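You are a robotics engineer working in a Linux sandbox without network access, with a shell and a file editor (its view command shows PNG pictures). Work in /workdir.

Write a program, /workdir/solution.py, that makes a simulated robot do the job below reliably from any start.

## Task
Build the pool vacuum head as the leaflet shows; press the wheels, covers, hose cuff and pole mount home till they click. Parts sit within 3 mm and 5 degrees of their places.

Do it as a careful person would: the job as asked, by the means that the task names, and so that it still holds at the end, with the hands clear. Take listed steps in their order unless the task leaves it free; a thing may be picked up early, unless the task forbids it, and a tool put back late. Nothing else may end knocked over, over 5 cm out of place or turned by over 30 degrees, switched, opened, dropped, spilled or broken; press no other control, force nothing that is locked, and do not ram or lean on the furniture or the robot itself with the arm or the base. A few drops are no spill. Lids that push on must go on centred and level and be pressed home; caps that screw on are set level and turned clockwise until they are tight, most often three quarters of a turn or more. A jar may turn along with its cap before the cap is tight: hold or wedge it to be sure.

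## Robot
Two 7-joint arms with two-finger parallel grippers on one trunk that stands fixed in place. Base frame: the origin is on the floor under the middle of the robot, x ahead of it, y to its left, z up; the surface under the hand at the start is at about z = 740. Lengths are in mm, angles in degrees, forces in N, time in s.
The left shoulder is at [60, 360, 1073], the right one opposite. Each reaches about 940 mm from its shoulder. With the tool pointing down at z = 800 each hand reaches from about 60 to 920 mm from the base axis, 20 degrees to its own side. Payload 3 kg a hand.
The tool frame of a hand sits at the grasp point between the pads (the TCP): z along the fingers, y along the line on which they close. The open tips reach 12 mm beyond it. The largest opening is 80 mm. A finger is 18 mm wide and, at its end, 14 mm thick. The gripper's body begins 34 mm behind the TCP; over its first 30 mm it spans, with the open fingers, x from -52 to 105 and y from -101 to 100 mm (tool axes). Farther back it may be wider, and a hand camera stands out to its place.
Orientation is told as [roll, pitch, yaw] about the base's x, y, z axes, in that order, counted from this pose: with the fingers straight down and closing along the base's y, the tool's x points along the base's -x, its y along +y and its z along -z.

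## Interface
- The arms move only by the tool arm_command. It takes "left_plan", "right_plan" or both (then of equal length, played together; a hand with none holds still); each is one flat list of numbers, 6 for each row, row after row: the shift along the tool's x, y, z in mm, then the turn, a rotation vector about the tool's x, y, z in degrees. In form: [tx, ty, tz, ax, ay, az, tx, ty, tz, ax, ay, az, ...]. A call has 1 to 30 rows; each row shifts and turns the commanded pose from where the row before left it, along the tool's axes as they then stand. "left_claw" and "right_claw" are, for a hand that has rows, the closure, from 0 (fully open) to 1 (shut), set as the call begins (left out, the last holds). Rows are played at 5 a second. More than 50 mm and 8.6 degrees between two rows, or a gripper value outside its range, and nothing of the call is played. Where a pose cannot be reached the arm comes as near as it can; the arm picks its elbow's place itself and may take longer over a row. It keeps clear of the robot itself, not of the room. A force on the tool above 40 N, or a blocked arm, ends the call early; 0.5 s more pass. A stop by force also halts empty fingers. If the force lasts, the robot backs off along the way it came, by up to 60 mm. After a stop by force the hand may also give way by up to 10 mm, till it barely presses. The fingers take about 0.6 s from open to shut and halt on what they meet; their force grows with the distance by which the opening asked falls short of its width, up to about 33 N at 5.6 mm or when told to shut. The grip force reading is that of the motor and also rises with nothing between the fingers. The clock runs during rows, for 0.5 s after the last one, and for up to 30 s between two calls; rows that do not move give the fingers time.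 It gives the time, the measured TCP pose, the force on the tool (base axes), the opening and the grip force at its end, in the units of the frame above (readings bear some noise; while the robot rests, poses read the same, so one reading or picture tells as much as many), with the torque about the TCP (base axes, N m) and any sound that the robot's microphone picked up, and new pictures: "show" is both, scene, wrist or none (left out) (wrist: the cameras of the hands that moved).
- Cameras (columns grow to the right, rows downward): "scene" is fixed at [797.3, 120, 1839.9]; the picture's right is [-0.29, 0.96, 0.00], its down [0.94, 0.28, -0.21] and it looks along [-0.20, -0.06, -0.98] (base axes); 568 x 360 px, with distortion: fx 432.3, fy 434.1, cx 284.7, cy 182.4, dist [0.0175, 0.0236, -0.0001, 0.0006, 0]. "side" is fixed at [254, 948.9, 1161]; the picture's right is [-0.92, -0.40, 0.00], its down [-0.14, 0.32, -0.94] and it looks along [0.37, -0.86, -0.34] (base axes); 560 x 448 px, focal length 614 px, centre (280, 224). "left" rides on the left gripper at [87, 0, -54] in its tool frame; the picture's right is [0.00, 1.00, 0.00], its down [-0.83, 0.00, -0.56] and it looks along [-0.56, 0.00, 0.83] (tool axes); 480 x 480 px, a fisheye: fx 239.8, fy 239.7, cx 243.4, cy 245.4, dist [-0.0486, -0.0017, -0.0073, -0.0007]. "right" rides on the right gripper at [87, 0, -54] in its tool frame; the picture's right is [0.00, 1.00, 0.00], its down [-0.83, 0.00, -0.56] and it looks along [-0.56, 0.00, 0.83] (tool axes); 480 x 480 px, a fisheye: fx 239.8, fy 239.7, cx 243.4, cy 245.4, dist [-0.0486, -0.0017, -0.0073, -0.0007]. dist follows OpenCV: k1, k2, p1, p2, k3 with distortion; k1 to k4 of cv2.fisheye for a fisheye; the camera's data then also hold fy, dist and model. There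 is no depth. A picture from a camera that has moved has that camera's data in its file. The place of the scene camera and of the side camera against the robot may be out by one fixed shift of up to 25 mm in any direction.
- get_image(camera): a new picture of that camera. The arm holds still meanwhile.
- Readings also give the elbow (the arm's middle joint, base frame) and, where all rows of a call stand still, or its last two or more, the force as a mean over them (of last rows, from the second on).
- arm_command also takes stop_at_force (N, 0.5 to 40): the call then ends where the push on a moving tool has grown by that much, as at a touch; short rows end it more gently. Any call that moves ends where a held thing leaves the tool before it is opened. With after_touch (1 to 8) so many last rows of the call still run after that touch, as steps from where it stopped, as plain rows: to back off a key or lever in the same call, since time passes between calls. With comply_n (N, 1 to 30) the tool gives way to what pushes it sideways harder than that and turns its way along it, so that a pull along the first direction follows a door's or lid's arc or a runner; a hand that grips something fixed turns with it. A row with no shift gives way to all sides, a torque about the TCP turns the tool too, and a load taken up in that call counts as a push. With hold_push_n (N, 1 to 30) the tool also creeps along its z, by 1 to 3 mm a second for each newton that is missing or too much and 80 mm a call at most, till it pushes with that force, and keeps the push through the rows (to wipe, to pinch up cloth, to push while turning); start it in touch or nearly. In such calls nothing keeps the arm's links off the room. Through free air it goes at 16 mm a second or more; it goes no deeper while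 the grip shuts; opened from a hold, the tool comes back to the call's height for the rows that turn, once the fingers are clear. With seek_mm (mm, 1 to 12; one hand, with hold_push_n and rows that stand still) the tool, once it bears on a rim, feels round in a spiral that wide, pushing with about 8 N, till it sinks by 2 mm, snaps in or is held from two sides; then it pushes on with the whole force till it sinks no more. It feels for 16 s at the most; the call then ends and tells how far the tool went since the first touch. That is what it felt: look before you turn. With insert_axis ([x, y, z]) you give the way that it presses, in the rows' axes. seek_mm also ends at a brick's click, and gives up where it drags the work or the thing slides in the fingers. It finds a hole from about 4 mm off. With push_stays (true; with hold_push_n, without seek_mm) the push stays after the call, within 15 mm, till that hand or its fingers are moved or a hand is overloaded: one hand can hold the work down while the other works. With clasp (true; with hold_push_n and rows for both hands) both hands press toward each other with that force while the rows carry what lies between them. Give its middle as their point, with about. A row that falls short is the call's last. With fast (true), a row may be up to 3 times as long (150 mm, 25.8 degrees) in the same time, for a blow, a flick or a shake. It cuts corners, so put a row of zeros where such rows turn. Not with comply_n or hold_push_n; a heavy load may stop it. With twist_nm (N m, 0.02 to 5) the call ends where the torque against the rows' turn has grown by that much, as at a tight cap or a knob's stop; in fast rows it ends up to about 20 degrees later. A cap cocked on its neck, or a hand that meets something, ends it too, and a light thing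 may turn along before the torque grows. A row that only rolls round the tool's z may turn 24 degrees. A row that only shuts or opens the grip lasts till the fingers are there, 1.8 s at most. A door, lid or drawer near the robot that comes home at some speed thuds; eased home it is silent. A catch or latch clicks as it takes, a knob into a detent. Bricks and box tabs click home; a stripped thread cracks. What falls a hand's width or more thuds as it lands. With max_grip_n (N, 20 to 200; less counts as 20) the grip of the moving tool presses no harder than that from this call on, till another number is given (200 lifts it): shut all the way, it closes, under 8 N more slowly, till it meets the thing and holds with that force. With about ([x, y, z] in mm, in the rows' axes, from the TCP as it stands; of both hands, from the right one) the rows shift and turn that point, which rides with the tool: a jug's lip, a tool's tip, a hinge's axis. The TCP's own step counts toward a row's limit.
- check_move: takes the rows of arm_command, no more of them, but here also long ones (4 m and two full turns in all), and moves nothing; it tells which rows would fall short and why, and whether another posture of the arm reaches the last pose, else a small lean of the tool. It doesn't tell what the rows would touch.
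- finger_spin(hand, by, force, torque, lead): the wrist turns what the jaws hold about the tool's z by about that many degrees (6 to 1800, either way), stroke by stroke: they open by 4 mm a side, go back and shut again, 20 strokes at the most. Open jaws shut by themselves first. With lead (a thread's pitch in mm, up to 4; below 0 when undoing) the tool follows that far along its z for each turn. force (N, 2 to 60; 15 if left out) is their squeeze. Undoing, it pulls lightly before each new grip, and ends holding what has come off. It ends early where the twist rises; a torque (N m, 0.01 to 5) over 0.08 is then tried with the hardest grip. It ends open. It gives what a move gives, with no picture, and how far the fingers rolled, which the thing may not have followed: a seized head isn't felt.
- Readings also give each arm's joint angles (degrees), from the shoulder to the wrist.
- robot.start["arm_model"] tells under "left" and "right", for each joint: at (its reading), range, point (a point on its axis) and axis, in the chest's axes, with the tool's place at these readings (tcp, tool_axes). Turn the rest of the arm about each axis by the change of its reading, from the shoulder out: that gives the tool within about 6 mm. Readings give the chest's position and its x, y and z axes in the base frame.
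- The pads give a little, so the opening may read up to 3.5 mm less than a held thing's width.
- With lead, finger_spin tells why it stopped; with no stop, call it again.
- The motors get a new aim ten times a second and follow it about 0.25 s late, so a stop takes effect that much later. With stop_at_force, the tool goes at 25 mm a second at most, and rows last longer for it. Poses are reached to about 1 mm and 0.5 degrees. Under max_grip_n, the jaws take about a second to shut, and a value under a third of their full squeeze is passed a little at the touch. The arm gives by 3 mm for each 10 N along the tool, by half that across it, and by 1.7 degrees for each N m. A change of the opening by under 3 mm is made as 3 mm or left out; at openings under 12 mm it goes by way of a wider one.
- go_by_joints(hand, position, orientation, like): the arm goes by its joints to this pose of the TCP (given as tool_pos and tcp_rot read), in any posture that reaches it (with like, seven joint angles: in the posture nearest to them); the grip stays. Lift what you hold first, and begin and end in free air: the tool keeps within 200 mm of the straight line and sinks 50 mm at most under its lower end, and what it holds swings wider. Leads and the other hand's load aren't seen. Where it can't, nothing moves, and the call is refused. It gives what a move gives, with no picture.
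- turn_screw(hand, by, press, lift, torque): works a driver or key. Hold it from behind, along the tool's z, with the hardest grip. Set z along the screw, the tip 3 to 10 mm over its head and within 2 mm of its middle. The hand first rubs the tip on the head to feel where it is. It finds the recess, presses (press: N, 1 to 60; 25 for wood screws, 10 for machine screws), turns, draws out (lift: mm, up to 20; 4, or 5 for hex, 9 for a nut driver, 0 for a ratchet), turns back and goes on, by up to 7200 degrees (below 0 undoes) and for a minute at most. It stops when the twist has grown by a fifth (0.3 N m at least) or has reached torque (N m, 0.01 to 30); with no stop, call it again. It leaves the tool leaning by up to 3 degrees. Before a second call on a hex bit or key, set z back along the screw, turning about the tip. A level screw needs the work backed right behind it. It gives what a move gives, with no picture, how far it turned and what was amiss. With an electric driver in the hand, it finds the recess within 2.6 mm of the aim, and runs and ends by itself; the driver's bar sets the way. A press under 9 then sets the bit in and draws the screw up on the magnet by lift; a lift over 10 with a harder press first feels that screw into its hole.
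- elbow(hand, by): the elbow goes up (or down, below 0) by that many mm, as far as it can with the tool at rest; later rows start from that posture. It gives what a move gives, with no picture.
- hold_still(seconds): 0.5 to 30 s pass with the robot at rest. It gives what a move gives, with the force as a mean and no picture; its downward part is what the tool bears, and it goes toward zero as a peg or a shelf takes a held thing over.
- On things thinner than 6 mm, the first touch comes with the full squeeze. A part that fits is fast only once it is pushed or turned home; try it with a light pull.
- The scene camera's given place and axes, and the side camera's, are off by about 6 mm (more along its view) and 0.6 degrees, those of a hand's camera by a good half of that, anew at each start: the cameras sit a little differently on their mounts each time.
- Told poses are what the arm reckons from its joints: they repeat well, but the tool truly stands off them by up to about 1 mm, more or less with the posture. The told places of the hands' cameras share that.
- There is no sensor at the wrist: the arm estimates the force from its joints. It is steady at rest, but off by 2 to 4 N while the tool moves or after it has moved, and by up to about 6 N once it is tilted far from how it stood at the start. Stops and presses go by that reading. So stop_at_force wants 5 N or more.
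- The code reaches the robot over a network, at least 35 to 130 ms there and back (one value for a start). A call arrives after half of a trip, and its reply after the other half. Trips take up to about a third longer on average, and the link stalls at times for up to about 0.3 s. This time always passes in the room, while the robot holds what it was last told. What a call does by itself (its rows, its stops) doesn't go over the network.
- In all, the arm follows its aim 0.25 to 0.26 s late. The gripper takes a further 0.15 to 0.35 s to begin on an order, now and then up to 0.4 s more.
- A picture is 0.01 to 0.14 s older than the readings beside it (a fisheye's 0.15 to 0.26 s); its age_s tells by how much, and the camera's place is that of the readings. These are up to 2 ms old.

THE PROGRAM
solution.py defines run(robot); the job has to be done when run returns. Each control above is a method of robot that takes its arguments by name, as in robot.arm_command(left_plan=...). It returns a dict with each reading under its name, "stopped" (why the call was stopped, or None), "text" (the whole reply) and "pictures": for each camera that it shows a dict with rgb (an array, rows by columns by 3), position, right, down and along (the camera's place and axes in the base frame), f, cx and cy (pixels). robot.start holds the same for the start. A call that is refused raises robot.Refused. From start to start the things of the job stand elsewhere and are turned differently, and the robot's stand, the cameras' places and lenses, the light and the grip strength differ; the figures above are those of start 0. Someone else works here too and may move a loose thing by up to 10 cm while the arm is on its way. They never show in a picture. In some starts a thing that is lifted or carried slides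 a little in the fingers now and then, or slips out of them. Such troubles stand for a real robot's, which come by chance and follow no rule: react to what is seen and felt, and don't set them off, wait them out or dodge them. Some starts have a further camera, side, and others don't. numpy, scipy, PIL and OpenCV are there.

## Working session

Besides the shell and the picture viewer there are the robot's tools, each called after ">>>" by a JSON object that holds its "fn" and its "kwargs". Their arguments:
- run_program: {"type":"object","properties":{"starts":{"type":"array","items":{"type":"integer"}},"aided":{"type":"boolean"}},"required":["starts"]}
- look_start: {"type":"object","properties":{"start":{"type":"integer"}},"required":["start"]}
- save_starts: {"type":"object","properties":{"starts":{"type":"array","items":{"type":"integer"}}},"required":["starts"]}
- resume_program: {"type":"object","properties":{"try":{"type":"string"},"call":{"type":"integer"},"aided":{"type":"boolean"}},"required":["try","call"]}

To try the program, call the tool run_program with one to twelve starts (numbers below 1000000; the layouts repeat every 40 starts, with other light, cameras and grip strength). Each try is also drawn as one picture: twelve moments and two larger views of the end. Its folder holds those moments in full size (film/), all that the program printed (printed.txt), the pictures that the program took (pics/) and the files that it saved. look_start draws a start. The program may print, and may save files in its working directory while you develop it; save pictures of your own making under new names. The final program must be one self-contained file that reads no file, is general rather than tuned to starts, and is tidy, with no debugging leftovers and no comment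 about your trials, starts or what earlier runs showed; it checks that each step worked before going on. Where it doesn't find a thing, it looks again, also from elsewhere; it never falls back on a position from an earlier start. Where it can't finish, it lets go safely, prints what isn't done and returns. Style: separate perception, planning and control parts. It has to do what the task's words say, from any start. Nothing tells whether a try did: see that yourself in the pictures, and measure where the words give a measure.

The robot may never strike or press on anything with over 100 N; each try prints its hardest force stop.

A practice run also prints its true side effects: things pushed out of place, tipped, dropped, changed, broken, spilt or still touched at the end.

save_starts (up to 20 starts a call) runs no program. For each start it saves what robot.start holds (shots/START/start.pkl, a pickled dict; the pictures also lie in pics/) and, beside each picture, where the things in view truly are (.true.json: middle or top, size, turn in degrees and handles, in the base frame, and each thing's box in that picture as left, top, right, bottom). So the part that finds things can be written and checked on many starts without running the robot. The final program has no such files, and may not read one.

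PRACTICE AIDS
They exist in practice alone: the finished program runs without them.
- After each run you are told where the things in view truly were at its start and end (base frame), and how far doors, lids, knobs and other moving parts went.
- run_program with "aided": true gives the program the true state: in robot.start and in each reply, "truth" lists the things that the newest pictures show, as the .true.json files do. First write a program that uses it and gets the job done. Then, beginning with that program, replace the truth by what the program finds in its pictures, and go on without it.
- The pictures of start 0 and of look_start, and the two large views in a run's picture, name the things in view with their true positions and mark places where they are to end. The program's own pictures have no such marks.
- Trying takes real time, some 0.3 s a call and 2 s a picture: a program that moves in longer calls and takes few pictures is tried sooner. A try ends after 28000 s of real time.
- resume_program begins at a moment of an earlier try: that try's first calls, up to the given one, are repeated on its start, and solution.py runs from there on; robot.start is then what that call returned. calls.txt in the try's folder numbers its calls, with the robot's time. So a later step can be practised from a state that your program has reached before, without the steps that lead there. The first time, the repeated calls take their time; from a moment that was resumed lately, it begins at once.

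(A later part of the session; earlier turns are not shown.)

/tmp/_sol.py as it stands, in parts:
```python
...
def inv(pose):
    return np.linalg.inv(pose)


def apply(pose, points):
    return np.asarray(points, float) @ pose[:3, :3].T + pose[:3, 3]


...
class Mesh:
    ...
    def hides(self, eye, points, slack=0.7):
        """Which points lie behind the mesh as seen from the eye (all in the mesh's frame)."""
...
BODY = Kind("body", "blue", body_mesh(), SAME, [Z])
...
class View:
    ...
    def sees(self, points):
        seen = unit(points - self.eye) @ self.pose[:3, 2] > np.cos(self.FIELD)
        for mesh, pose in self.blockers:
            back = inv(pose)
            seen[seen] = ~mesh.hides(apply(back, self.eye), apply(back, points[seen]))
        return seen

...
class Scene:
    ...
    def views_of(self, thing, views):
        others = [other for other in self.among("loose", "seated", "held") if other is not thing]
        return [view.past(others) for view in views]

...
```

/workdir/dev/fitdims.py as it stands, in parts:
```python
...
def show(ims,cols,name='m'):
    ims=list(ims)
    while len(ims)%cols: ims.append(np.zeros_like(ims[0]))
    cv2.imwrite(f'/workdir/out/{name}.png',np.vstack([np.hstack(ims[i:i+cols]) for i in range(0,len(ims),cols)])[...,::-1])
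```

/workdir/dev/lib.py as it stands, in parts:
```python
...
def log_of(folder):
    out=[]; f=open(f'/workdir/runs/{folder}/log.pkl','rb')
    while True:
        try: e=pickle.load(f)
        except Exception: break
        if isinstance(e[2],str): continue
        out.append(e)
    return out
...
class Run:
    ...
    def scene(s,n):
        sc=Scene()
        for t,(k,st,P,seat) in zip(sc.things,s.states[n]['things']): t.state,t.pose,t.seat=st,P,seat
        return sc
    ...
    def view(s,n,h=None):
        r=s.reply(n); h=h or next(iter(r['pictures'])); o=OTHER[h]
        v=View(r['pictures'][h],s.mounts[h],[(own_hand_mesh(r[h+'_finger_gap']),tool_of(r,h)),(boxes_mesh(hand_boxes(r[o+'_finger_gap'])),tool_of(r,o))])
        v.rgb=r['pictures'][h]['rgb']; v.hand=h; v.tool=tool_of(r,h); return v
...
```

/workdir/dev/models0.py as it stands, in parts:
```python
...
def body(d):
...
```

View /workdir/out/m.png

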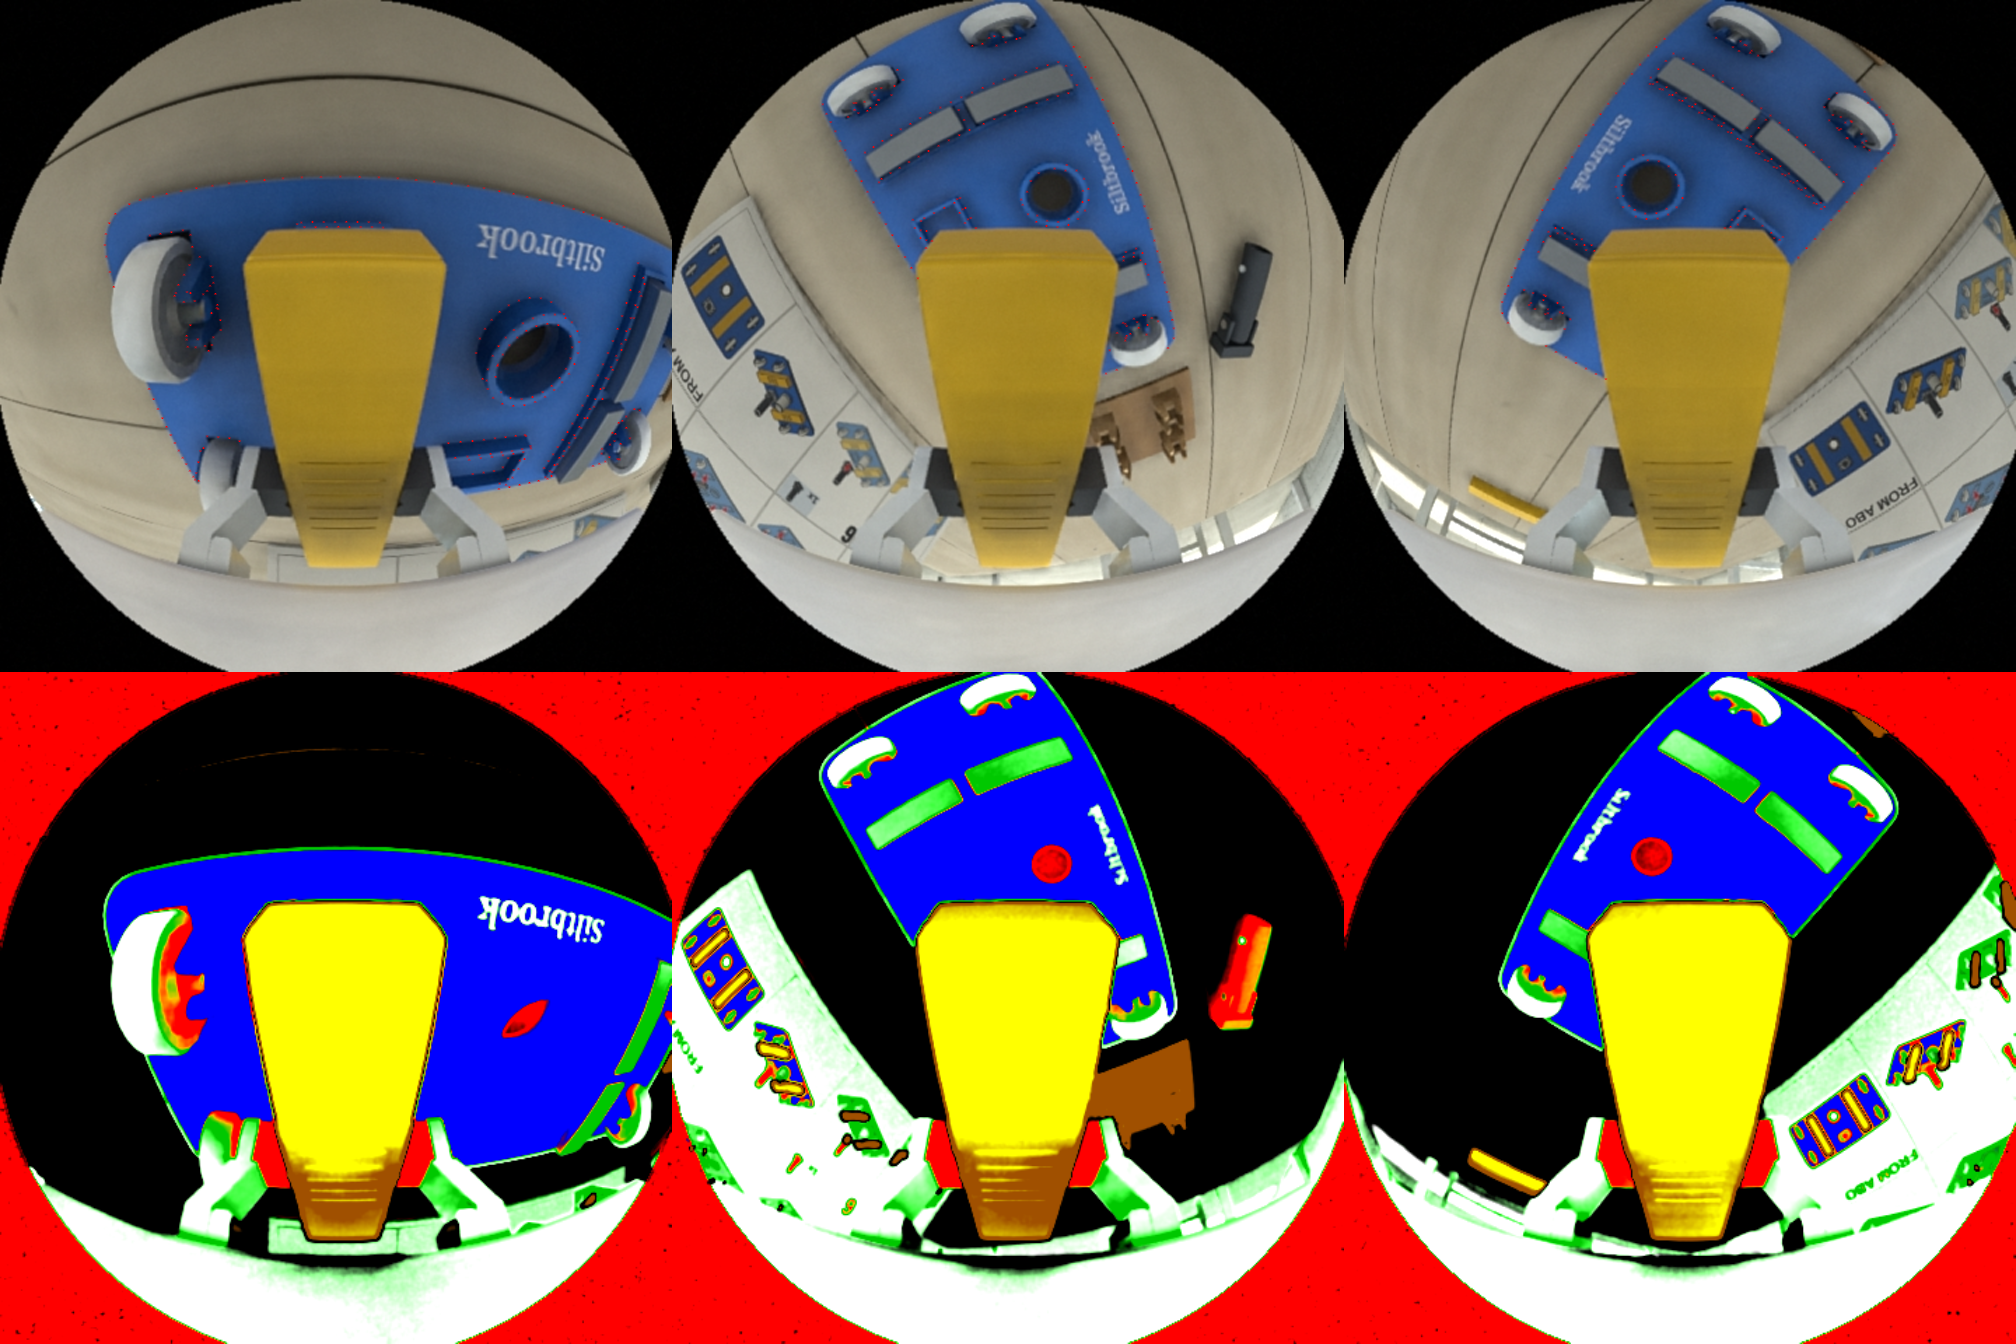

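```bash
cd /workdir/dev; cat > t.py <<'E'
from lib import *
R=Run('014_start50'); ims=[]
n=269
v=R.view(n); sc=R.scene(n-1); vv=sc.views_of(sc.body,[v])[0]; pose=sc.body.pose
points, normals = BODY.mesh.surface; print(len(points), (normals[:,2]>0.9).sum(), (normals[:,2]<-0.9).sum())
eye=apply(inv(pose),v.eye); top=normals[:,2]>0.9
print('hid', BODY.mesh.hides(eye,points[top]).mean(), 'sees',vv.sees(apply(pose,points[top])).mean(), v.sees(apply(pose,points[top])).mean())
for m,P in vv.blockers: print(round(m.radius), m.hides(apply(inv(P),v.eye),apply(inv(P)@pose,points[top])).mean())
print(np.unique(points[top][:,2].round(1),return_counts=True))
E
python t.py
```

```text
13386 5938 5219
hid 0.13624115863927247 sees 0.5085887504210171 0.9467834287638935
149 0.0
268 0.0
342 0.0
87 0.0
22 0.025597844392051195
22 0.024082182553048163
22 0.030481643651060965
22 0.02947120242505894
32 0.028797574941057596
32 0.038901987201077806
32 0.02846076119905692
32 0.03940720781407881
74 0.2970697204445941
74 0.0
34 0.0
55 0.0
(array([13. , 18.8, 18.9, 21.9, 24.8, 30. ]), array([5349,  382,   36,   69,   54,   48]))
```

```bash
cd /workdir/dev; cat > show.sh <<'E'
#!/bin/sh
# show.sh folder from to
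awk -v a=$2 -v b=$3 '{n=substr($2,2)+0} n>=a && n<=b' /workdir/runs/$1/trace.txt | cut -c8-${4:-190} | uniq
E
chmod +x show.sh; ./show.sh 014_start48 180 215; echo ...; ./show.sh 014_start48 258 271 | head -30; echo; ./show.sh 014_start53 135 148 | head -20
```

```text
#182    follow weight 1 True q0.70 571.1 -317.1 748.1 d -0.2 -0.4 -0.3 0.9deg  err 0 -1 0 tilt 0
#182    follow weight 1 True q0.70 571.1 -317.1 748.1 d 0.0 -0.0 -0.0 0.0deg  err 0 -1 0 tilt 0
#182    follow body 1 True q0.46 610.9 -0.6 739.9 d 0.5 1.1 -0.4 0.1deg 
#184    follow weight 1 True q0.76 571.0 -316.7 748.7 d -0.1 0.4 0.6 0.7deg  err 0 -1 1 tilt 0
#184    follow weight 2 True q0.74 570.8 -316.7 748.9 d -0.2 -0.1 0.2 0.3deg  err -0 -1 1 tilt 0
#187    closed right 571.4 -316.7 760.6 lean 0 gap 17.5 off -0.5 -0.0 -0.2 0.0 0.1 0.0
#188 INSERT right seat 3 cost 1.1 lean 0
#189    text go_by_joints ['stopped (right hand): the held thing left the tool; the commanded pose is now the measured one']
#189 SETBACK the weight slipped out of the fingers
#189 PICK weight
#189 LOOKFOR weight
#191    follow body 1 True q0.52 610.4 -1.0 739.9 d -0.5 -0.4 0.0 0.1deg 
#193    follow body 1 True q0.70 610.0 -1.1 739.8 d -0.4 -0.1 -0.1 0.1deg 
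#193    find weight 1 thorough ['weight 624 -231 747 up -0.2 0.0 1.0 q0.72 err 1 -3 -1 tilt 0']
#196    follow weight 1 True q0.77 564.8 -441.3 748.0 d 0.1 0.5 0.3 0.8deg  err -0 -1 -0 tilt 0
#196    follow weight 1 True q0.77 564.8 -441.3 748.0 d -0.0 0.0 0.0 0.0deg  err -0 -1 -0 tilt 0
#198    follow weight 1 True q0.72 565.1 -440.4 748.1 d 0.3 0.9 0.1 0.8deg  err 0 -0 0 tilt 0
#198    follow weight 2 True q0.69 564.8 -440.5 748.4 d -0.3 -0.0 0.3 0.3deg  err -0 -0 0 tilt 0
#201    closed right 564.9 -440.0 759.6 lean 0 gap 17.5 off 0.0 0.0 0.3 0.0 -0.2 -0.0
#202 INSERT right seat 3 cost 1.4 lean 0
#204    hold True 0.2 -0.1 0.2 0.1 -0.5 0.0  sup 0.85 0.80
#204    follow body 1 True q0.78 609.8 -1.1 739.9 d -0.3 -0.1 0.1 0.3deg 
#206    hold True 0.4 0.1 -0.3 0.0 -0.3 -0.0  sup 0.77 0.76
#206    follow body 1 True q0.82 610.4 -0.9 740.1 d 0.6 0.2 0.2 0.3deg 
#208    glide right STOP {'pace': 1.0, 'touch': 6} to goal -0.4 0.1 -3.1 part in body 68.2 34.1 21.2
#212    follow body 1 True q0.77 610.2 -1.1 739.9 d -0.2 -0.2 -0.2 0.1deg 
#212    sits True q0.67 0.2 -0.3 -0.7 0.4 1.0 -0.1
#212 PICK weight
#215    follow weight 1 True q0.67 596.7 -505.4 748.3 d -0.4 1.4 0.9 0.9deg  err -0 -0 0 tilt 0
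#215    follow weight 1 True q0.67 596.7 -505.4 748.3 d -0.0 -0.0 0.0 0.0deg  err -0 -0 0 tilt 0
...
#259    closed right 623.0 -228.7 761.2 lean 14 gap 17.5 off 0.1 0.0 0.9 -0.0 0.2 0.0
#260 INSERT right seat 0 cost 2.4 lean 15
#262    hold True -0.2 -0.2 -0.4 0.1 0.0 0.2  sup 0.70 0.71
#262    follow body 1 True q0.76 610.7 -1.1 740.2 d 0.6 -0.0 0.3 0.1deg 
#264    hold True 1.0 -0.3 -0.9 0.0 0.6 -0.0  sup 0.68 0.69
#264    follow body 1 False q0.27 610.7 -1.1 740.2 d 0.0 0.0 0.0 0.0deg 
#264 SETBACK the body is no longer where it was
#265 LOOKFOR body
#266    text go_by_joints ['stopped (right hand): the held thing left the tool; the commanded pose is now the measured one']
#266 SETBACK the weight slipped out of the fingers
#268    find weight 1  ['weight 621 -39 749 up 1.0 0.0 -0.0 q0.80 err 1 -1 -13 tilt 90']
#270    find body 1 thorough ['body 610 -1 740 up -0.0 0.0 1.0 q0.63']
#270 PICK weight
#270 SETBACK no weight can be taken
#270 PICK weight
#270 SETBACK no weight can be taken
#270 PICK weight
#270 SETBACK no weight can be taken
#270 PICK weight
#270 SETBACK no weight can be taken
#270 PICK weight
#270 SETBACK no weight can be taken
#270 PICK weight
#270 SETBACK no weight can be taken
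#270 PICK weight
#270 SETBACK no weight can be taken
#270 PICK weight
#270 SETBACK no weight can be taken
#270 PICK weight
#270 SETBACK no weight can be taken

#136    follow wheel 1 True q0.55 905.7 456.5 754.9 d 0.5 0.6 0.8 0.5deg  err 1 0 1 tilt 90
#136    follow wheel 1 True q0.55 905.9 456.5 754.8 d 0.2 0.0 -0.1 0.0deg  err 1 0 1 tilt 90
#138    follow wheel 1 True q0.37 904.2 456.0 755.5 d -1.7 -0.5 0.6 0.4deg  err -1 -0 1 tilt 90
#138    follow wheel 2 True q0.45 904.8 456.2 755.3 d 0.6 0.3 -0.1 0.3deg  err -0 0 1 tilt 90
#141    closed left 904.2 456.6 762.9 lean 30 gap 42.7 off -0.1 0.0 -1.3 0.0 0.3 -0.0
#142    text arm_command ['stopped in row 3 (left hand): the held thing left the tool; the commanded pose is now the measured one']
#142    glide left STOP {'touch': 20} to goal 0.0 -0.2 1.7 part in body 346.9 -437.4 88.5
#142 HANDOVER left cost 8.5
#143 SETBACK the wheel slipped out of the fingers
#143 PICK wheel
#143 LOOKFOR wheel
#145    follow body 1 True q0.52 475.7 98.2 739.5 d -1.7 0.3 0.0 0.4deg 
#147    find wheel 1 thorough ['wheel 906 456 754 up -0.1 -0.4 0.9 q0.77 err 1 1 -1 tilt 79']
#147 SETBACK no wheel can be taken
#147 PICK wheel
#147 SETBACK no wheel can be taken
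#147 PICK wheel
#147 SETBACK no wheel can be taken
#147 PICK wheel
#147 SETBACK no wheel can be taken
```

```bash
cd /workdir/dev; ./show.sh 014_start54 222 300 170| grep -v "follow body 1 True"
```

```text
#223    follow weight 1 True q0.70 796.1 -47.5 747.7 d -1.1 1.2 -0.3 1.0deg  err -1 0 -0 tilt 0
#223    follow weight 1 True q0.70 796.1 -47.5 747.7 d -0.0 -0.0 -0.0 0.0deg  err -1 0 -0 tilt 0
#225    follow weight 1 True q0.79 796.5 -48.6 748.6 d 0.3 -1.1 0.9 0.9deg  err -1 -1 1 tilt 0
#225    follow weight 2 True q0.76 796.5 -48.8 748.3 d 0.0 -0.1 -0.3 0.2deg  err -1 -1 0 tilt 0
#228    closed right 796.2 -48.7 762.0 lean 16 gap 17.4 off -0.0 -0.0 -0.2 -0.0 0.3 0.0
#229 INSERT right seat 2 cost 1.8 lean 15
#231    hold True -0.0 0.2 0.4 -0.0 -0.4 0.1  sup 0.83 0.81
#233    hold True 0.3 0.3 0.5 -0.1 -0.1 0.1  sup 0.67 0.68
#235    glide right STOP {'pace': 1.0, 'touch': 6} to goal -0.1 -0.0 -3.4 part in body 67.9 -33.7 21.5
#239    sits False q0.63 0.1 -3.3 -3.3 -2.2 0.1 0.1
#239    find weight 1 thorough ['weight 511 12 762 up 1.0 -0.0 0.0 q0.68 err 1 -0 1 tilt 0']
#239 SETBACK the weight is not in its seat
#239 PICK weight
#243    follow weight 1 True q0.90 510.3 11.7 761.2 d -0.2 -0.1 -0.5 3.0deg  err 0 -0 0 tilt 0
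#243    follow weight 1 True q0.90 510.3 11.7 761.1 d -0.0 -0.1 -0.1 0.1deg  err 0 -0 0 tilt 0
#245    follow weight 1 True q0.82 510.5 13.5 762.9 d 0.2 1.8 1.8 1.5deg  err 0 1 2 tilt 0
#245    follow weight 2 True q0.81 510.5 12.9 762.4 d -0.0 -0.6 -0.5 0.4deg  err 0 1 1 tilt 0
#249 SETBACK the fingers missed the weight
#250 PICK weight
#254    follow weight 1 True q0.85 511.1 12.9 761.6 d 0.6 0.0 -0.8 1.3deg  err 0 1 1 tilt 0
#254    follow weight 1 True q0.86 511.1 13.1 761.3 d 0.0 0.2 -0.3 0.5deg  err 0 1 0 tilt 0
#256    follow weight 1 True q0.71 510.9 11.6 761.6 d -0.2 -1.5 0.3 2.7deg  err -0 -0 1 tilt 0
#256    follow weight 2 True q0.74 511.0 12.0 761.1 d 0.2 0.4 -0.5 0.5deg  err 0 -0 0 tilt 0
#260 SETBACK the fingers missed the weight
#261 PICK weight
#264    follow weight 1 True q0.77 511.4 12.3 761.1 d 0.3 0.3 0.0 0.9deg  err 0 0 0 tilt 0
#264    follow weight 1 True q0.77 511.3 12.3 761.1 d -0.0 0.0 -0.0 0.3deg  err 0 0 0 tilt 0
#266    follow weight 1 True q0.75 511.9 10.1 762.4 d 0.5 -2.2 1.3 1.1deg  err 1 -2 1 tilt 0
#266    follow weight 2 True q0.73 511.6 11.4 761.7 d -0.3 1.3 -0.7 0.6deg  err 1 -1 1 tilt 0
#270 SETBACK the fingers missed the weight
#271 PICK weight
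#274    follow weight 1 True q0.77 511.3 10.9 761.9 d -0.3 -0.5 0.2 1.7deg  err 0 -1 1 tilt 0
#274    follow weight 1 True q0.77 511.2 10.9 762.0 d -0.0 -0.1 0.1 0.4deg  err 0 -1 1 tilt 0
#276    follow weight 1 True q0.76 511.5 9.4 762.4 d 0.3 -1.4 0.4 1.6deg  err 1 -3 1 tilt 0
#276    follow weight 2 True q0.75 511.3 11.0 761.6 d -0.2 1.6 -0.8 0.5deg  err 0 -1 1 tilt 0
#279    closed right 514.9 -10.4 777.5 lean 14 gap 17.4 off 4.1 15.5 15.4 87.0 0.2 -23.1
#280 INSERT right seat 2 cost 1.3 lean 15
#282    hold True 0.3 0.3 0.1 -0.1 0.5 0.1  sup 0.65 0.66
#284    hold True 0.6 0.7 -0.2 -0.2 0.6 -0.0  sup 0.71 0.72
#286    glide right STOP {'pace': 1.0, 'touch': 6} to goal -0.0 0.0 -3.6 part in body 68.0 -33.6 21.7
#290    sits True q0.66 0.7 -0.6 0.3 0.8 -0.6 0.0
#290 PICK cover
#293    follow cover 1 True q0.89 572.6 -449.7 749.6 d 0.4 -0.4 -0.9 0.4deg  err -0 -1 -0 tilt 0
#293    follow cover 1 True q0.89 572.6 -449.7 749.6 d 0.0 -0.0 0.0 0.0deg  err -0 -1 -0 tilt 0
#295    follow cover 1 True q0.86 572.7 -450.1 750.1 d 0.1 -0.4 0.5 0.2deg  err -0 -1 0 tilt 0
#295    follow cover 2 True q0.83 572.7 -450.0 750.0 d -0.0 0.1 -0.1 0.1deg  err -0 -1 0 tilt 0
#298    closed right 573.5 -449.7 758.1 lean 0 gap 31.8 off 0.3 0.0 -0.1 -0.0 -0.1 -0.0
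#299 INSERT right seat 0 cost 0.5 lean 0
```

```bash
cd /workdir/runs; for s in 013_start5 013_start46 013_start7 013_start20 013_start9 013_start39; do echo "== $s"; awk '/CHAOS drop|slipped/{w=1; printf "\n%s %s:", $2, $NF} w&&/find (wheel|weight|cover|hose|pole)/&&/thorough/{ if ($0 ~ /\[\]/) printf " -"; else {match($0,/q0\.[0-9]+ err[^\x27]*/); printf " %s %s", $2, substr($0,RSTART,RLENGTH); w=0}}' $s/trace.txt | cut -c1-100 | tr '\n' '|'; echo; done
```

```text
== 013_start5
|#57 wheel: - - -|#115 wheel: - - - - - - #208 q0.34 err 3 2 23 tilt 107|#236 wheel: #240 q0.73 err -0 -1 -0 tilt 74|#777 weight: #781 q0.69 err -0 4 -3 tilt 20|#815 weight: #820 q0.80 err 1 -1 -3 tilt 0|#839 fingers: #850 q0.65 err -0 0 0 tilt 90|#989 cover: #993 q0.82 err 0 0 -1 tilt 33|
== 013_start46
|#59 wheel: #64 q0.75 err -0 1 -0 tilt 90|#85 fingers: #90 q0.67 err -1 1 -0 tilt 89|#120 fingers: #124 q0.73 err -0 0 -1 tilt 74|#136 wheel: #140 q0.59 err 0 0 -0 tilt 35|#220 wheel: #225 q0.75 err -0 0 -1 tilt 90|#236 fingers: - - #259 q0.35 err 132 218 4 tilt 35|#287 weight: #291 q0.54 err -0 2 1 tilt 90|#303 weight: #308 q0.61 err -1 -0 -0 tilt 90|#320 weight: #325 q0.68 err -0 -1 -1 tilt 0|#368 cover: #373 q0.75 err -0 1 -0 tilt 144|#401 cover: #405 q0.72 err 0 -0 -0 tilt 136|#486 cuff: #490 q0.82 err 0 0 -1 tilt 90|
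== 013_start7
|#57 wheel: - - -|#109 wheel: - - -|#161 wheel: - - -|#213 wheel: - - #237 q0.50 err -0 -0 0 tilt 90|#1130 weight: #1134 q0.65 err -1 -2 1 tilt 0|#1145 weight: #1149 q0.74 err -1 -2 1 tilt 0|#1180 weight: #1184 q0.57 err 1 0 -0 tilt 20|#1195 weight: #1199 q0.51 err 0 -3 -0 tilt 90|#1364 cover: #1368 q0.77 err -0 -1 1 tilt 33|
== 013_start20
|#42 wheel: #46 q0.65 err 0 1 -0 tilt 114|#89 wheel: #94 q0.74 err 0 1 0 tilt 90|#118 wheel: #123 q0.67 err 0 1 -0 tilt 73|#200 fingers:|#213 weight: #217 q0.74 err 1 0 -0 tilt 16|#236 weight: #240 q0.77 err 1 -0 -1 tilt 7|#360 fingers: #365 q0.69 err 1 -0 -2 tilt 16|#442 cover: #447 q0.91 err -0 -0 1 tilt 180|#458 cover: #462 q0.67 err -0 -0 0 tilt 168|#474 cover: #479 q0.41 err -7 -1 -3 tilt 77|#503 cuff: #508 q0.79 err 0 1 -2 tilt 92|#551 cuff: #556 q0.62 err 0 1 0 tilt 109|
== 013_start9
|#86 wheel: #91 q0.69 err -0 0 -0 tilt 113|#149 wheel: #154 q0.46 err 9 2 20 tilt 90|#178 wheel: - - #202 q0.47 err -1 -1 0 tilt 90|#356 weight: #360 q0.68 err -2 -0 -3 tilt 20|#371 weight: #375 q0.65 err -2 -1 -3 tilt 90|#387 weight: #392 q0.74 err 0 -0 -1 tilt 0|#505 cover: #509 q0.71 err -0 -0 -2 tilt 162|#521 cover: #526 q0.68 err -2 1 -1 tilt 86|
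== 013_start39
|#42 wheel: #46 q0.73 err -0 -0 0 tilt 142|#93 wheel: #97 q0.67 err -0 -1 -0 tilt 72|#166 wheel: #170 q0.61 err -1 -1 -2 tilt 119|#266 weight: #270 q0.55 err -1 -0 -5 tilt 89|#281 weight: #285 q0.68 err -1 0 -1 tilt 23|#297 weight: #302 q0.67 err 1 1 -5 tilt 89|#565 cover: #569 q0.82 err -0 0 0 tilt 33|
```

```bash
cd /workdir/dev; cat > t.py <<'E'
from lib import *
log=log_of('014_start48')
t=log[270][2]['truth']; print(type(t)); 
for x in (t['things'] if isinstance(t,dict) else t)[:4]: print(x)
E
python t.py; grep -h -B3 "slipped" ../runs/01[04]*/trace.txt | grep -E "left the tool" | cut -c1-80
```

```text
<class 'list'>
{'name': 'vacuum head body', 'centre': [611.0, -1.0, 755.0], 'size': [300.0, 160.0, 30.0], 'yaw': -89.0, 'tilt': 0, 'foot_top_z': [740.0, 770.0]}
{'name': 'ballast weight', 'centre': [577.0, -69.0, 761.0], 'size': [18.0, 60.0, 16.0], 'yaw': 91.0, 'tilt': 0, 'foot_top_z': [753.0, 769.0]}
{'name': 'ballast weight', 'centre': [643.0, 67.0, 761.0], 'size': [18.0, 60.0, 16.0], 'yaw': 91.0, 'tilt': 0, 'foot_top_z': [753.0, 769.0]}
{'name': 'ballast weight', 'centre': [620.0, -38.0, 762.0], 'size': [18.0, 60.0, 16.0], 'yaw': 93.0, 'tilt': 90, 'foot_top_z': [753.0, 771.0]}
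 504.7 #220    text arm_command ['stopped in row 4 (right hand): the held thing 
 569.3 #251    text go_by_joints ['stopped (right hand): the held thing left the
 186.0 #73     text go_by_joints ['stopped (right hand): the held thing left the
 766.7 #338    text arm_command ['stopped in row 1 (left hand): the held thing l
 450.4 #189    text go_by_joints ['stopped (right hand): the held thing left the
 619.6 #266    text go_by_joints ['stopped (right hand): the held thing left the
 221.7 #92     text go_by_joints ['stopped (right hand): the held thing left the
 685.0 #302    text go_by_joints ['heard: thud', 'stopped (right hand): the held
 874.6 #395    text go_by_joints ['heard: thud', 'stopped (left hand): the held 
 334.8 #142    text arm_command ['stopped in row 3 (left hand): the held thing l
 401.8 #171    text arm_command ['stopped in row 3 (right hand): the held thing 
 503.7 #213    text go_by_joints ['heard: thud', 'stopped (right hand): the held
 928.0 #400    text arm_command ['stopped in row 2 (right hand): the held thing 
```

```bash
cd /workdir/dev; cat > t.py <<'E'
from lib import *
import re
for f in ['013_start5','013_start7','013_start9','013_start46','013_start20','013_start39','014_start52']:
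    log=log_of(f); tr=open(f'/workdir/runs/{f}/trace.txt').read()
    print(f)
    for m in re.finditer(r'#(\d+) +SETBACK (CHAOS drop of wheel|the wheel slipped)',tr):
        n=int(m.group(1)); st=log[n][3]; 
        w=[t for t in log[n-1][3]['things'] if t[0]=='wheel' and t[1]=='held']; P=log[n+1][3]['things']; lost=[t[2] for t in P if t[0]=='wheel' and t[1]=='lost'][-1]
        known=[t[2][:3,3] for t in P if t[0]=='wheel' and t[1]!='lost']
        seen=set()
        for k in range(n+1,min(n+60,len(log))):
            for t in log[k][2].get('truth') or []:
                if t['name']=='wheel' and all(np.linalg.norm(q-t['centre'])>8 for q in known) and not seen: seen.add((k,tuple(t['centre']),t['tilt']))
        print('  ',n,lost[:2,3].round(),'axis z',lost[2,2].round(2),seen)
E
python t.py; grep -B12 "slipped" ../runs/014_start52/trace.txt | grep -E "INSERT|HANDOVER|PICK|slipped" | head -5
```

```text
013_start5
   57 [ 621. -119.] axis z -0.03 {(58, (-148.0, -1123.0, 22.0), 17)}
   115 [ 621. -119.] axis z -0.03 {(116, (-116.0, -491.0, 22.0), 136)}
   236 [522. -91.] axis z -0.07 {(237, (-116.0, -491.0, 22.0), 136)}
013_start7
   57 [666. -93.] axis z 0.15 {(58, (554.0, 735.0, 705.0), 162)}
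   109 [666. -93.] axis z 0.15 {(110, (651.0, -70.0, 772.0), 119)}
   161 [ 659. -106.] axis z 0.02 {(162, (180.0, -87.0, 748.0), 116)}
   213 [603. 152.] axis z -0.08 {(214, (180.0, -87.0, 748.0), 116)}
013_start9
   86 [543. 246.] axis z 0.01 {(87, (581.0, 270.0, 755.0), 113)}
   149 [318. 129.] axis z 0.2 {(150, (224.0, 145.0, 754.0), 90)}
   178 [314.  99.] axis z -0.01 {(179, (524.0, -195.0, 754.0), 90)}
013_start46
   59 [722.  27.] axis z -0.06 {(60, (722.0, 67.0, 767.0), 90)}
   85 [537. 129.] axis z 0.7 {(86, (540.0, 119.0, 762.0), 89)}
   120 [454. 210.] axis z 0.99 {(121, (420.0, 238.0, 762.0), 74)}
   136 [727. -13.] axis z -0.04 {(137, (710.0, -11.0, 775.0), 35)}
   220 [687.  10.] axis z 0.11 {(221, (704.0, 37.0, 767.0), 90)}
   236 [607. 105.] axis z 0.98 {(237, (597.0, 87.0, 755.0), 70)}
013_start20
   42 [694. 350.] axis z -0.14 {(43, (797.0, 308.0, 762.0), 114)}
   89 [665.  78.] axis z 0.1 {(90, (652.0, 106.0, 767.0), 90)}
   118 [673.  26.] axis z 0.18 {(119, (743.0, 15.0, 755.0), 73)}
013_start39
   42 [648. 123.] axis z -0.18 {(43, (599.0, 113.0, 775.0), 142)}
   93 [ 666. -162.] axis z -0.08 {(94, (659.0, -249.0, 755.0), 72)}
   166 [ 667. -122.] axis z -0.23 {(167, (679.0, -260.0, 756.0), 119)}
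014_start52
   92 [507.  83.] axis z 0.32 {(93, (461.0, 115.0, 755.0), 78)}
 162.8 #67  PICK wheel
 189.2 #77  HANDOVER left cost 8.8
 215.2 #90  INSERT right seat 2 cost 1.1 lean 0
 221.7 #92  SETBACK the wheel slipped out of the fingers
 659.9 #290 INSERT right seat 1 cost 0.5 lean 0
```

View /workdir/start0/pics/000_scene.png

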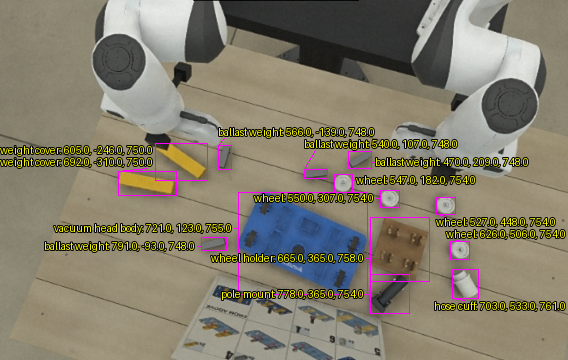

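```bash
cd /workdir/dev; ./show.sh 014_start55 385 436 170| grep -v "follow body 1 True"; echo; ./show.sh 014_start52 340 352 170; ./show.sh 014_start48 138 148 170; ./show.sh 014_start54 300 392 150 | grep -E "INSERT|glide|seek|text|SETB|hold"
```

```text
#386    glide left STOP {'pace': 1.0, 'touch': 6} to goal -0.4 0.2 -4.0 part in body 67.6 -33.9 22.1
#390    sits True q0.78 -0.6 1.1 -0.9 -0.1 -0.8 0.1
#390 PICK weight
#394    follow weight 1 True q0.64 718.9 -267.1 748.4 d -0.6 -1.4 2.2 8.0deg  err -0 -0 0 tilt 0
#394    follow weight 1 True q0.64 718.8 -267.1 748.4 d -0.1 -0.0 0.0 0.0deg  err -0 -0 0 tilt 0
#396    follow weight 1 True q0.61 715.7 -267.5 749.6 d -3.1 -0.4 1.1 1.5deg  err -3 -1 2 tilt 0
#396    follow weight 2 True q0.56 718.5 -267.1 748.2 d 2.8 0.4 -1.4 0.8deg  err -1 -0 0 tilt 0
#399    closed right 696.9 -270.9 764.0 lean 14 gap 17.7 off 4.3 15.5 15.3 86.9 -0.1 -23.4
#400    text arm_command ['stopped in row 2 (right hand): the held thing left the tool; the commanded pose is now the measured one']
#400 SETBACK the weight slipped out of the fingers
#400 PICK weight
#400 LOOKFOR weight
#404    find weight 1 thorough ['weight 719 -267 749 up 1.0 0.0 0.0 q0.61 err 1 -1 1 tilt 0']
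#407    follow weight 1 True q0.59 719.3 -265.7 749.4 d 0.6 1.2 0.6 3.6deg  err 1 0 1 tilt 0
#407    follow weight 1 True q0.59 719.3 -265.6 749.5 d 0.0 0.1 0.1 0.7deg  err 1 0 1 tilt 0
#409    follow weight 1 True q0.50 721.7 -265.9 751.7 d 2.4 -0.2 2.2 1.4deg  err 4 0 4 tilt 0
#409    follow weight 2 True q0.48 718.7 -266.1 748.8 d -3.0 -0.3 -2.9 2.4deg  err 1 -0 1 tilt 0
#412    closed right 719.1 -265.9 754.1 lean 2 gap 17.7 off 0.5 -5.3 6.0 -90.0 0.2 -0.2
#413 INSERT right seat 3 cost 4.4 lean 0
#415    hold True 0.3 -0.3 0.0 0.0 0.3 0.1  sup 0.78 0.78
#417    hold True 0.2 -0.1 -0.0 -0.1 0.4 0.2  sup 0.70 0.68
#419    glide right STOP {'pace': 1.0, 'touch': 6} to goal 0.2 0.5 -7.6 part in body 67.9 34.2 25.7
#421    hold True 0.7 -0.3 -0.7 -0.1 0.7 0.0 SLID sup 0.64 0.73
#422    glide right STOP {'pace': 1.0, 'touch': 6} to goal -0.0 -0.5 -7.1 part in body 68.3 33.2 25.2
#423    text arm_command ['the right tool went since the first touch: [0.1, -0.6, 0.0]']
#423    seek None part in body 67.9 33.9 25.0
#425    hold True -0.9 -0.1 1.0 0.0 0.0 0.0 SLID sup 0.72 0.77
#426    glide right STOP {'pace': 1.0, 'touch': 6} to goal -0.1 -0.8 -9.3 part in body 68.4 33.0 27.3
#427    text arm_command ['the right tool went since the first touch: [-0.6, 1.2, -1.2]']
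#427    seek None part in body 69.2 32.1 26.0
#429    hold True 0.8 -0.2 -0.5 -0.0 0.9 -0.1 SLID sup 0.72 0.74
#430    glide right STOP {'pace': 1.0, 'touch': 6} to goal -0.2 -0.2 -7.8 part in body 68.0 33.4 25.9
#431    text arm_command ['the right tool went since the first touch: [0.5, -0.8, 0.0]']
#431    seek None part in body 67.4 33.9 25.7
#433    hold True 0.6 0.3 -1.1 -0.1 0.3 -0.1 SLID sup 0.68 0.78
#433 SETBACK the weight would not go in
#434 SETDOWN right

#341    hold True -0.2 -0.6 0.5 -0.1 0.3 -0.0  sup 0.86 0.86
#341    follow body 1 True q0.43 591.9 53.4 740.3 d 0.0 -0.2 0.1 0.1deg 
#343    glide right STOP {'pace': 1.0, 'touch': 6} to goal 0.1 -0.0 -4.3 part in body -68.0 -0.1 24.5
#344    text arm_command ['heard: snap']
#344    glide right STOP {'pace': 1.0, 'touch': 22} to goal -0.1 -0.2 -14.0 part in body -68.2 0.0 23.2
#347    follow body 1 True q0.51 592.5 53.8 740.1 d 0.6 0.4 -0.2 0.1deg 
#347    missing cover seated False 1.00 0.65
#347 PICK cover
#350    follow cover 1 False q0.22 542.9 -72.7 750.3 d 0.0 0.0 0.0 0.0deg  err 2 -10 -27 tilt 14
#350    find cover 1  []
#350 SETBACK the cover is no longer where it was
#351 PICK cover
#351 LOOKFOR cover
#139    follow body 1 True q0.70 611.5 -0.1 740.0 d 0.0 -0.2 -0.2 0.0deg 
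#139    missing wheel seated False 0.98 0.91
#139 PICK wheel
#142    follow wheel 1 False q0.00 449.0 240.1 755.1 d 0.0 0.0 0.0 0.0deg  err 21 -81 0 tilt 89
#142    follow body 1 True q0.66 612.5 -0.1 740.0 d 1.0 -0.1 0.0 0.2deg 
#142    find wheel 1  ['wheel 428 321 755 up 0.3 0.2 0.9 q0.66 err 0 0 0 tilt 89']
#142 SETBACK the wheel is no longer where it was
#143 PICK wheel
#146    follow wheel 1 True q0.73 427.1 322.1 754.6 d -1.3 0.7 -0.6 0.6deg  err -1 0 -0 tilt 89
#146    follow wheel 1 True q0.73 427.1 322.1 754.6 d 0.0 0.0 -0.0 0.0deg  err -1 0 -0 tilt 89
#148    follow wheel 1 True q0.60 426.7 322.5 755.1 d -0.5 0.4 0.5 0.3deg  err -0 -0 0 tilt 89
#148    follow wheel 2 True q0.62 427.3 321.9 756.0 d 0.6 -0.7 1.0 0.7deg  err 0 -1 1 tilt 89
#301    hold True -0.1 0.1 0.7 -0.0 0.2 0.3  sup 0.86 0.86
#303    hold True 0.0 -0.3 0.8 -0.0 0.3 0.3  sup 0.88 0.87
#305    glide right STOP {'pace': 1.0, 'touch': 6} to goal 0.1 -0.2 -4.3 part in body -67.9 -0.2 24.5
#306    text arm_command ['heard: snap']
#306    glide right STOP {'pace': 1.0, 'touch': 22} to goal -0.2 -0.3 -13.8 part in body -68.2 -0.5 23.0
#318 INSERT right seat 1 cost 0.5 lean 0
#320    hold True -0.5 0.2 0.4 -0.0 -0.0 -0.2  sup 0.83 0.83
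#322    hold True -0.6 0.4 0.3 -0.0 0.1 -0.2  sup 0.85 0.85
#324    glide right STOP {'pace': 1.0, 'touch': 6} to goal -0.8 0.0 -8.9 part in body 67.2 0.1 29.1
#326    hold True -0.5 0.1 0.4 0.0 -0.0 -0.1 SLID sup 0.84 0.84
#327    glide right STOP {'pace': 1.0, 'touch': 6} to goal -0.2 -0.1 -3.9 part in body 67.8 -0.1 24.1
#328    text arm_command ['heard: snap']
#328    glide right STOP {'pace': 1.0, 'touch': 22} to goal 0.2 -0.1 -13.8 part in body 68.0 -0.2 23.0
#345    hold True 0.1 -0.5 0.1 -0.0 -0.7 -0.2  sup 0.53 0.53
#352 INSERT right seat 0 cost 1.1 lean 15
#355    hold True -0.8 0.5 1.0 0.0 0.2 -0.0  sup 0.47 0.48
#357    hold True -0.5 0.1 0.9 -0.0 0.1 0.0  sup 0.59 0.59
#359    glide right STOP {'pace': 1.0, 'touch': 6} to goal 0.1 -0.1 -5.2 part in body 0.1 -26.1 44.0
#360    glide right STOP {'pace': 1.0, 'touch': 22} to goal -0.2 -0.9 -15.8 part in body -0.4 -27.1 43.6
#361    text arm_command ['heard: snap']
#361    glide right ran {'pace': 1.0, 'touch': 33} to goal -0.6 -1.0 -14.1 part in body -0.7 -27.0 41.9
#389 SETBACK a body is nowhere to be seen
```

```bash
cd /workdir/dev; cat > t.py <<'E'
from lib import *
import re,collections
log=log_of('014_start54')
for n in (305,306,307,359,360,361,362):
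    r=log[n][2]; print(n,r['clock'],len(log[n][1]['right_plan'])//6,r['right_tool_pos'],r['right_wrist_force'],r['right_finger_gap'],r['stopped'])
d=collections.defaultdict(list)
for f in glob.glob('/workdir/runs/01[034]*/trace.txt'):
    for m in re.finditer(r'missing (.*) seated (\w+) ([\d.]+) ([\d.]+)',open(f).read()): d[m.group(1)].append(float(m.group(4)))
for k in d: print(k,len(d[k]),sorted(d[k])[:8])
E
python t.py; cat ../runs/01[04]*/trace.txt | grep "sits" | awk '{print $4,$5,$6,$7,$8,$9,$10,$11}' | sort -k5 -n | awk 'NR<4||NR>22' | tail -12; cat ../runs/014*/trace.txt | grep -c "missing .* loose True"
```

```text
305 686.2 23 [651.2, -1.4, 772.4] [-1.5, 1.5, 2.8] 31.8 stopped in row 21 (right hand): the force on the tool changed by as much as was asked; the commanded pose now lies on the row's line, as far along as the tool got
306 689.4 16 [651.4, -1.1, 770.9] [-1.8, 1.4, 2.6] 31.8 stopped in row 13 (right hand): the force on the tool changed by as much as was asked; the commanded pose now lies on the row's line, as far along as the tool got
307 690.9 3 [651.0, -2.1, 771.0] [-1.2, 1.7, 0.9] 41.1 None
359 806.2 20 [581.1, 15.8, 809.6] [0.1, 2.8, 2.2] 36.6 stopped in row 20 (right hand): the force on the tool changed by as much as was asked; the commanded pose now lies on the row's line, as far along as the tool got
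360 809.7 17 [581.3, 16.7, 809.2] [-0.7, 3.1, 3.5] 36.6 stopped in row 15 (right hand): the force on the tool changed by as much as was asked; the commanded pose now lies on the row's line, as far along as the tool got
361 813.5 16 [581.7, 16.8, 807.5] [-6.6, 2.1, 28.0] 36.6 None
362 815.9 3 [580.9, 16.0, 807.5] [-0.8, 3.0, 1.6] 44.4 None
wheel 50 [0.84, 0.85, 0.86, 0.86, 0.87, 0.87, 0.87, 0.88]
cover 8 [0.64, 0.65, 0.65, 0.67, 0.68, 0.69, 0.69, 0.7]
hose cuff 2 [0.55, 0.68]
pole mount 1 [0.87]
False q0.63 0.1 -3.3 -3.3 -2.2 0.1 0.1
True q0.68 0.1 0.9 -1.1 0.1 -0.3 -0.1
True q0.55 0.5 -1.1 -1.0 0.0 -0.9 0.2
True q0.38 0.0 0.7 0.2 -0.4 -0.3 -0.4
True q0.61 -0.2 0.6 0.3 0.8 2.5 0.4
True q0.66 0.7 -0.6 0.3 0.8 -0.6 0.0
True q0.57 0.2 0.8 0.6 0.6 -0.0 0.4
True q0.58 0.5 0.7 0.7 1.1 -0.7 -0.4
1
```

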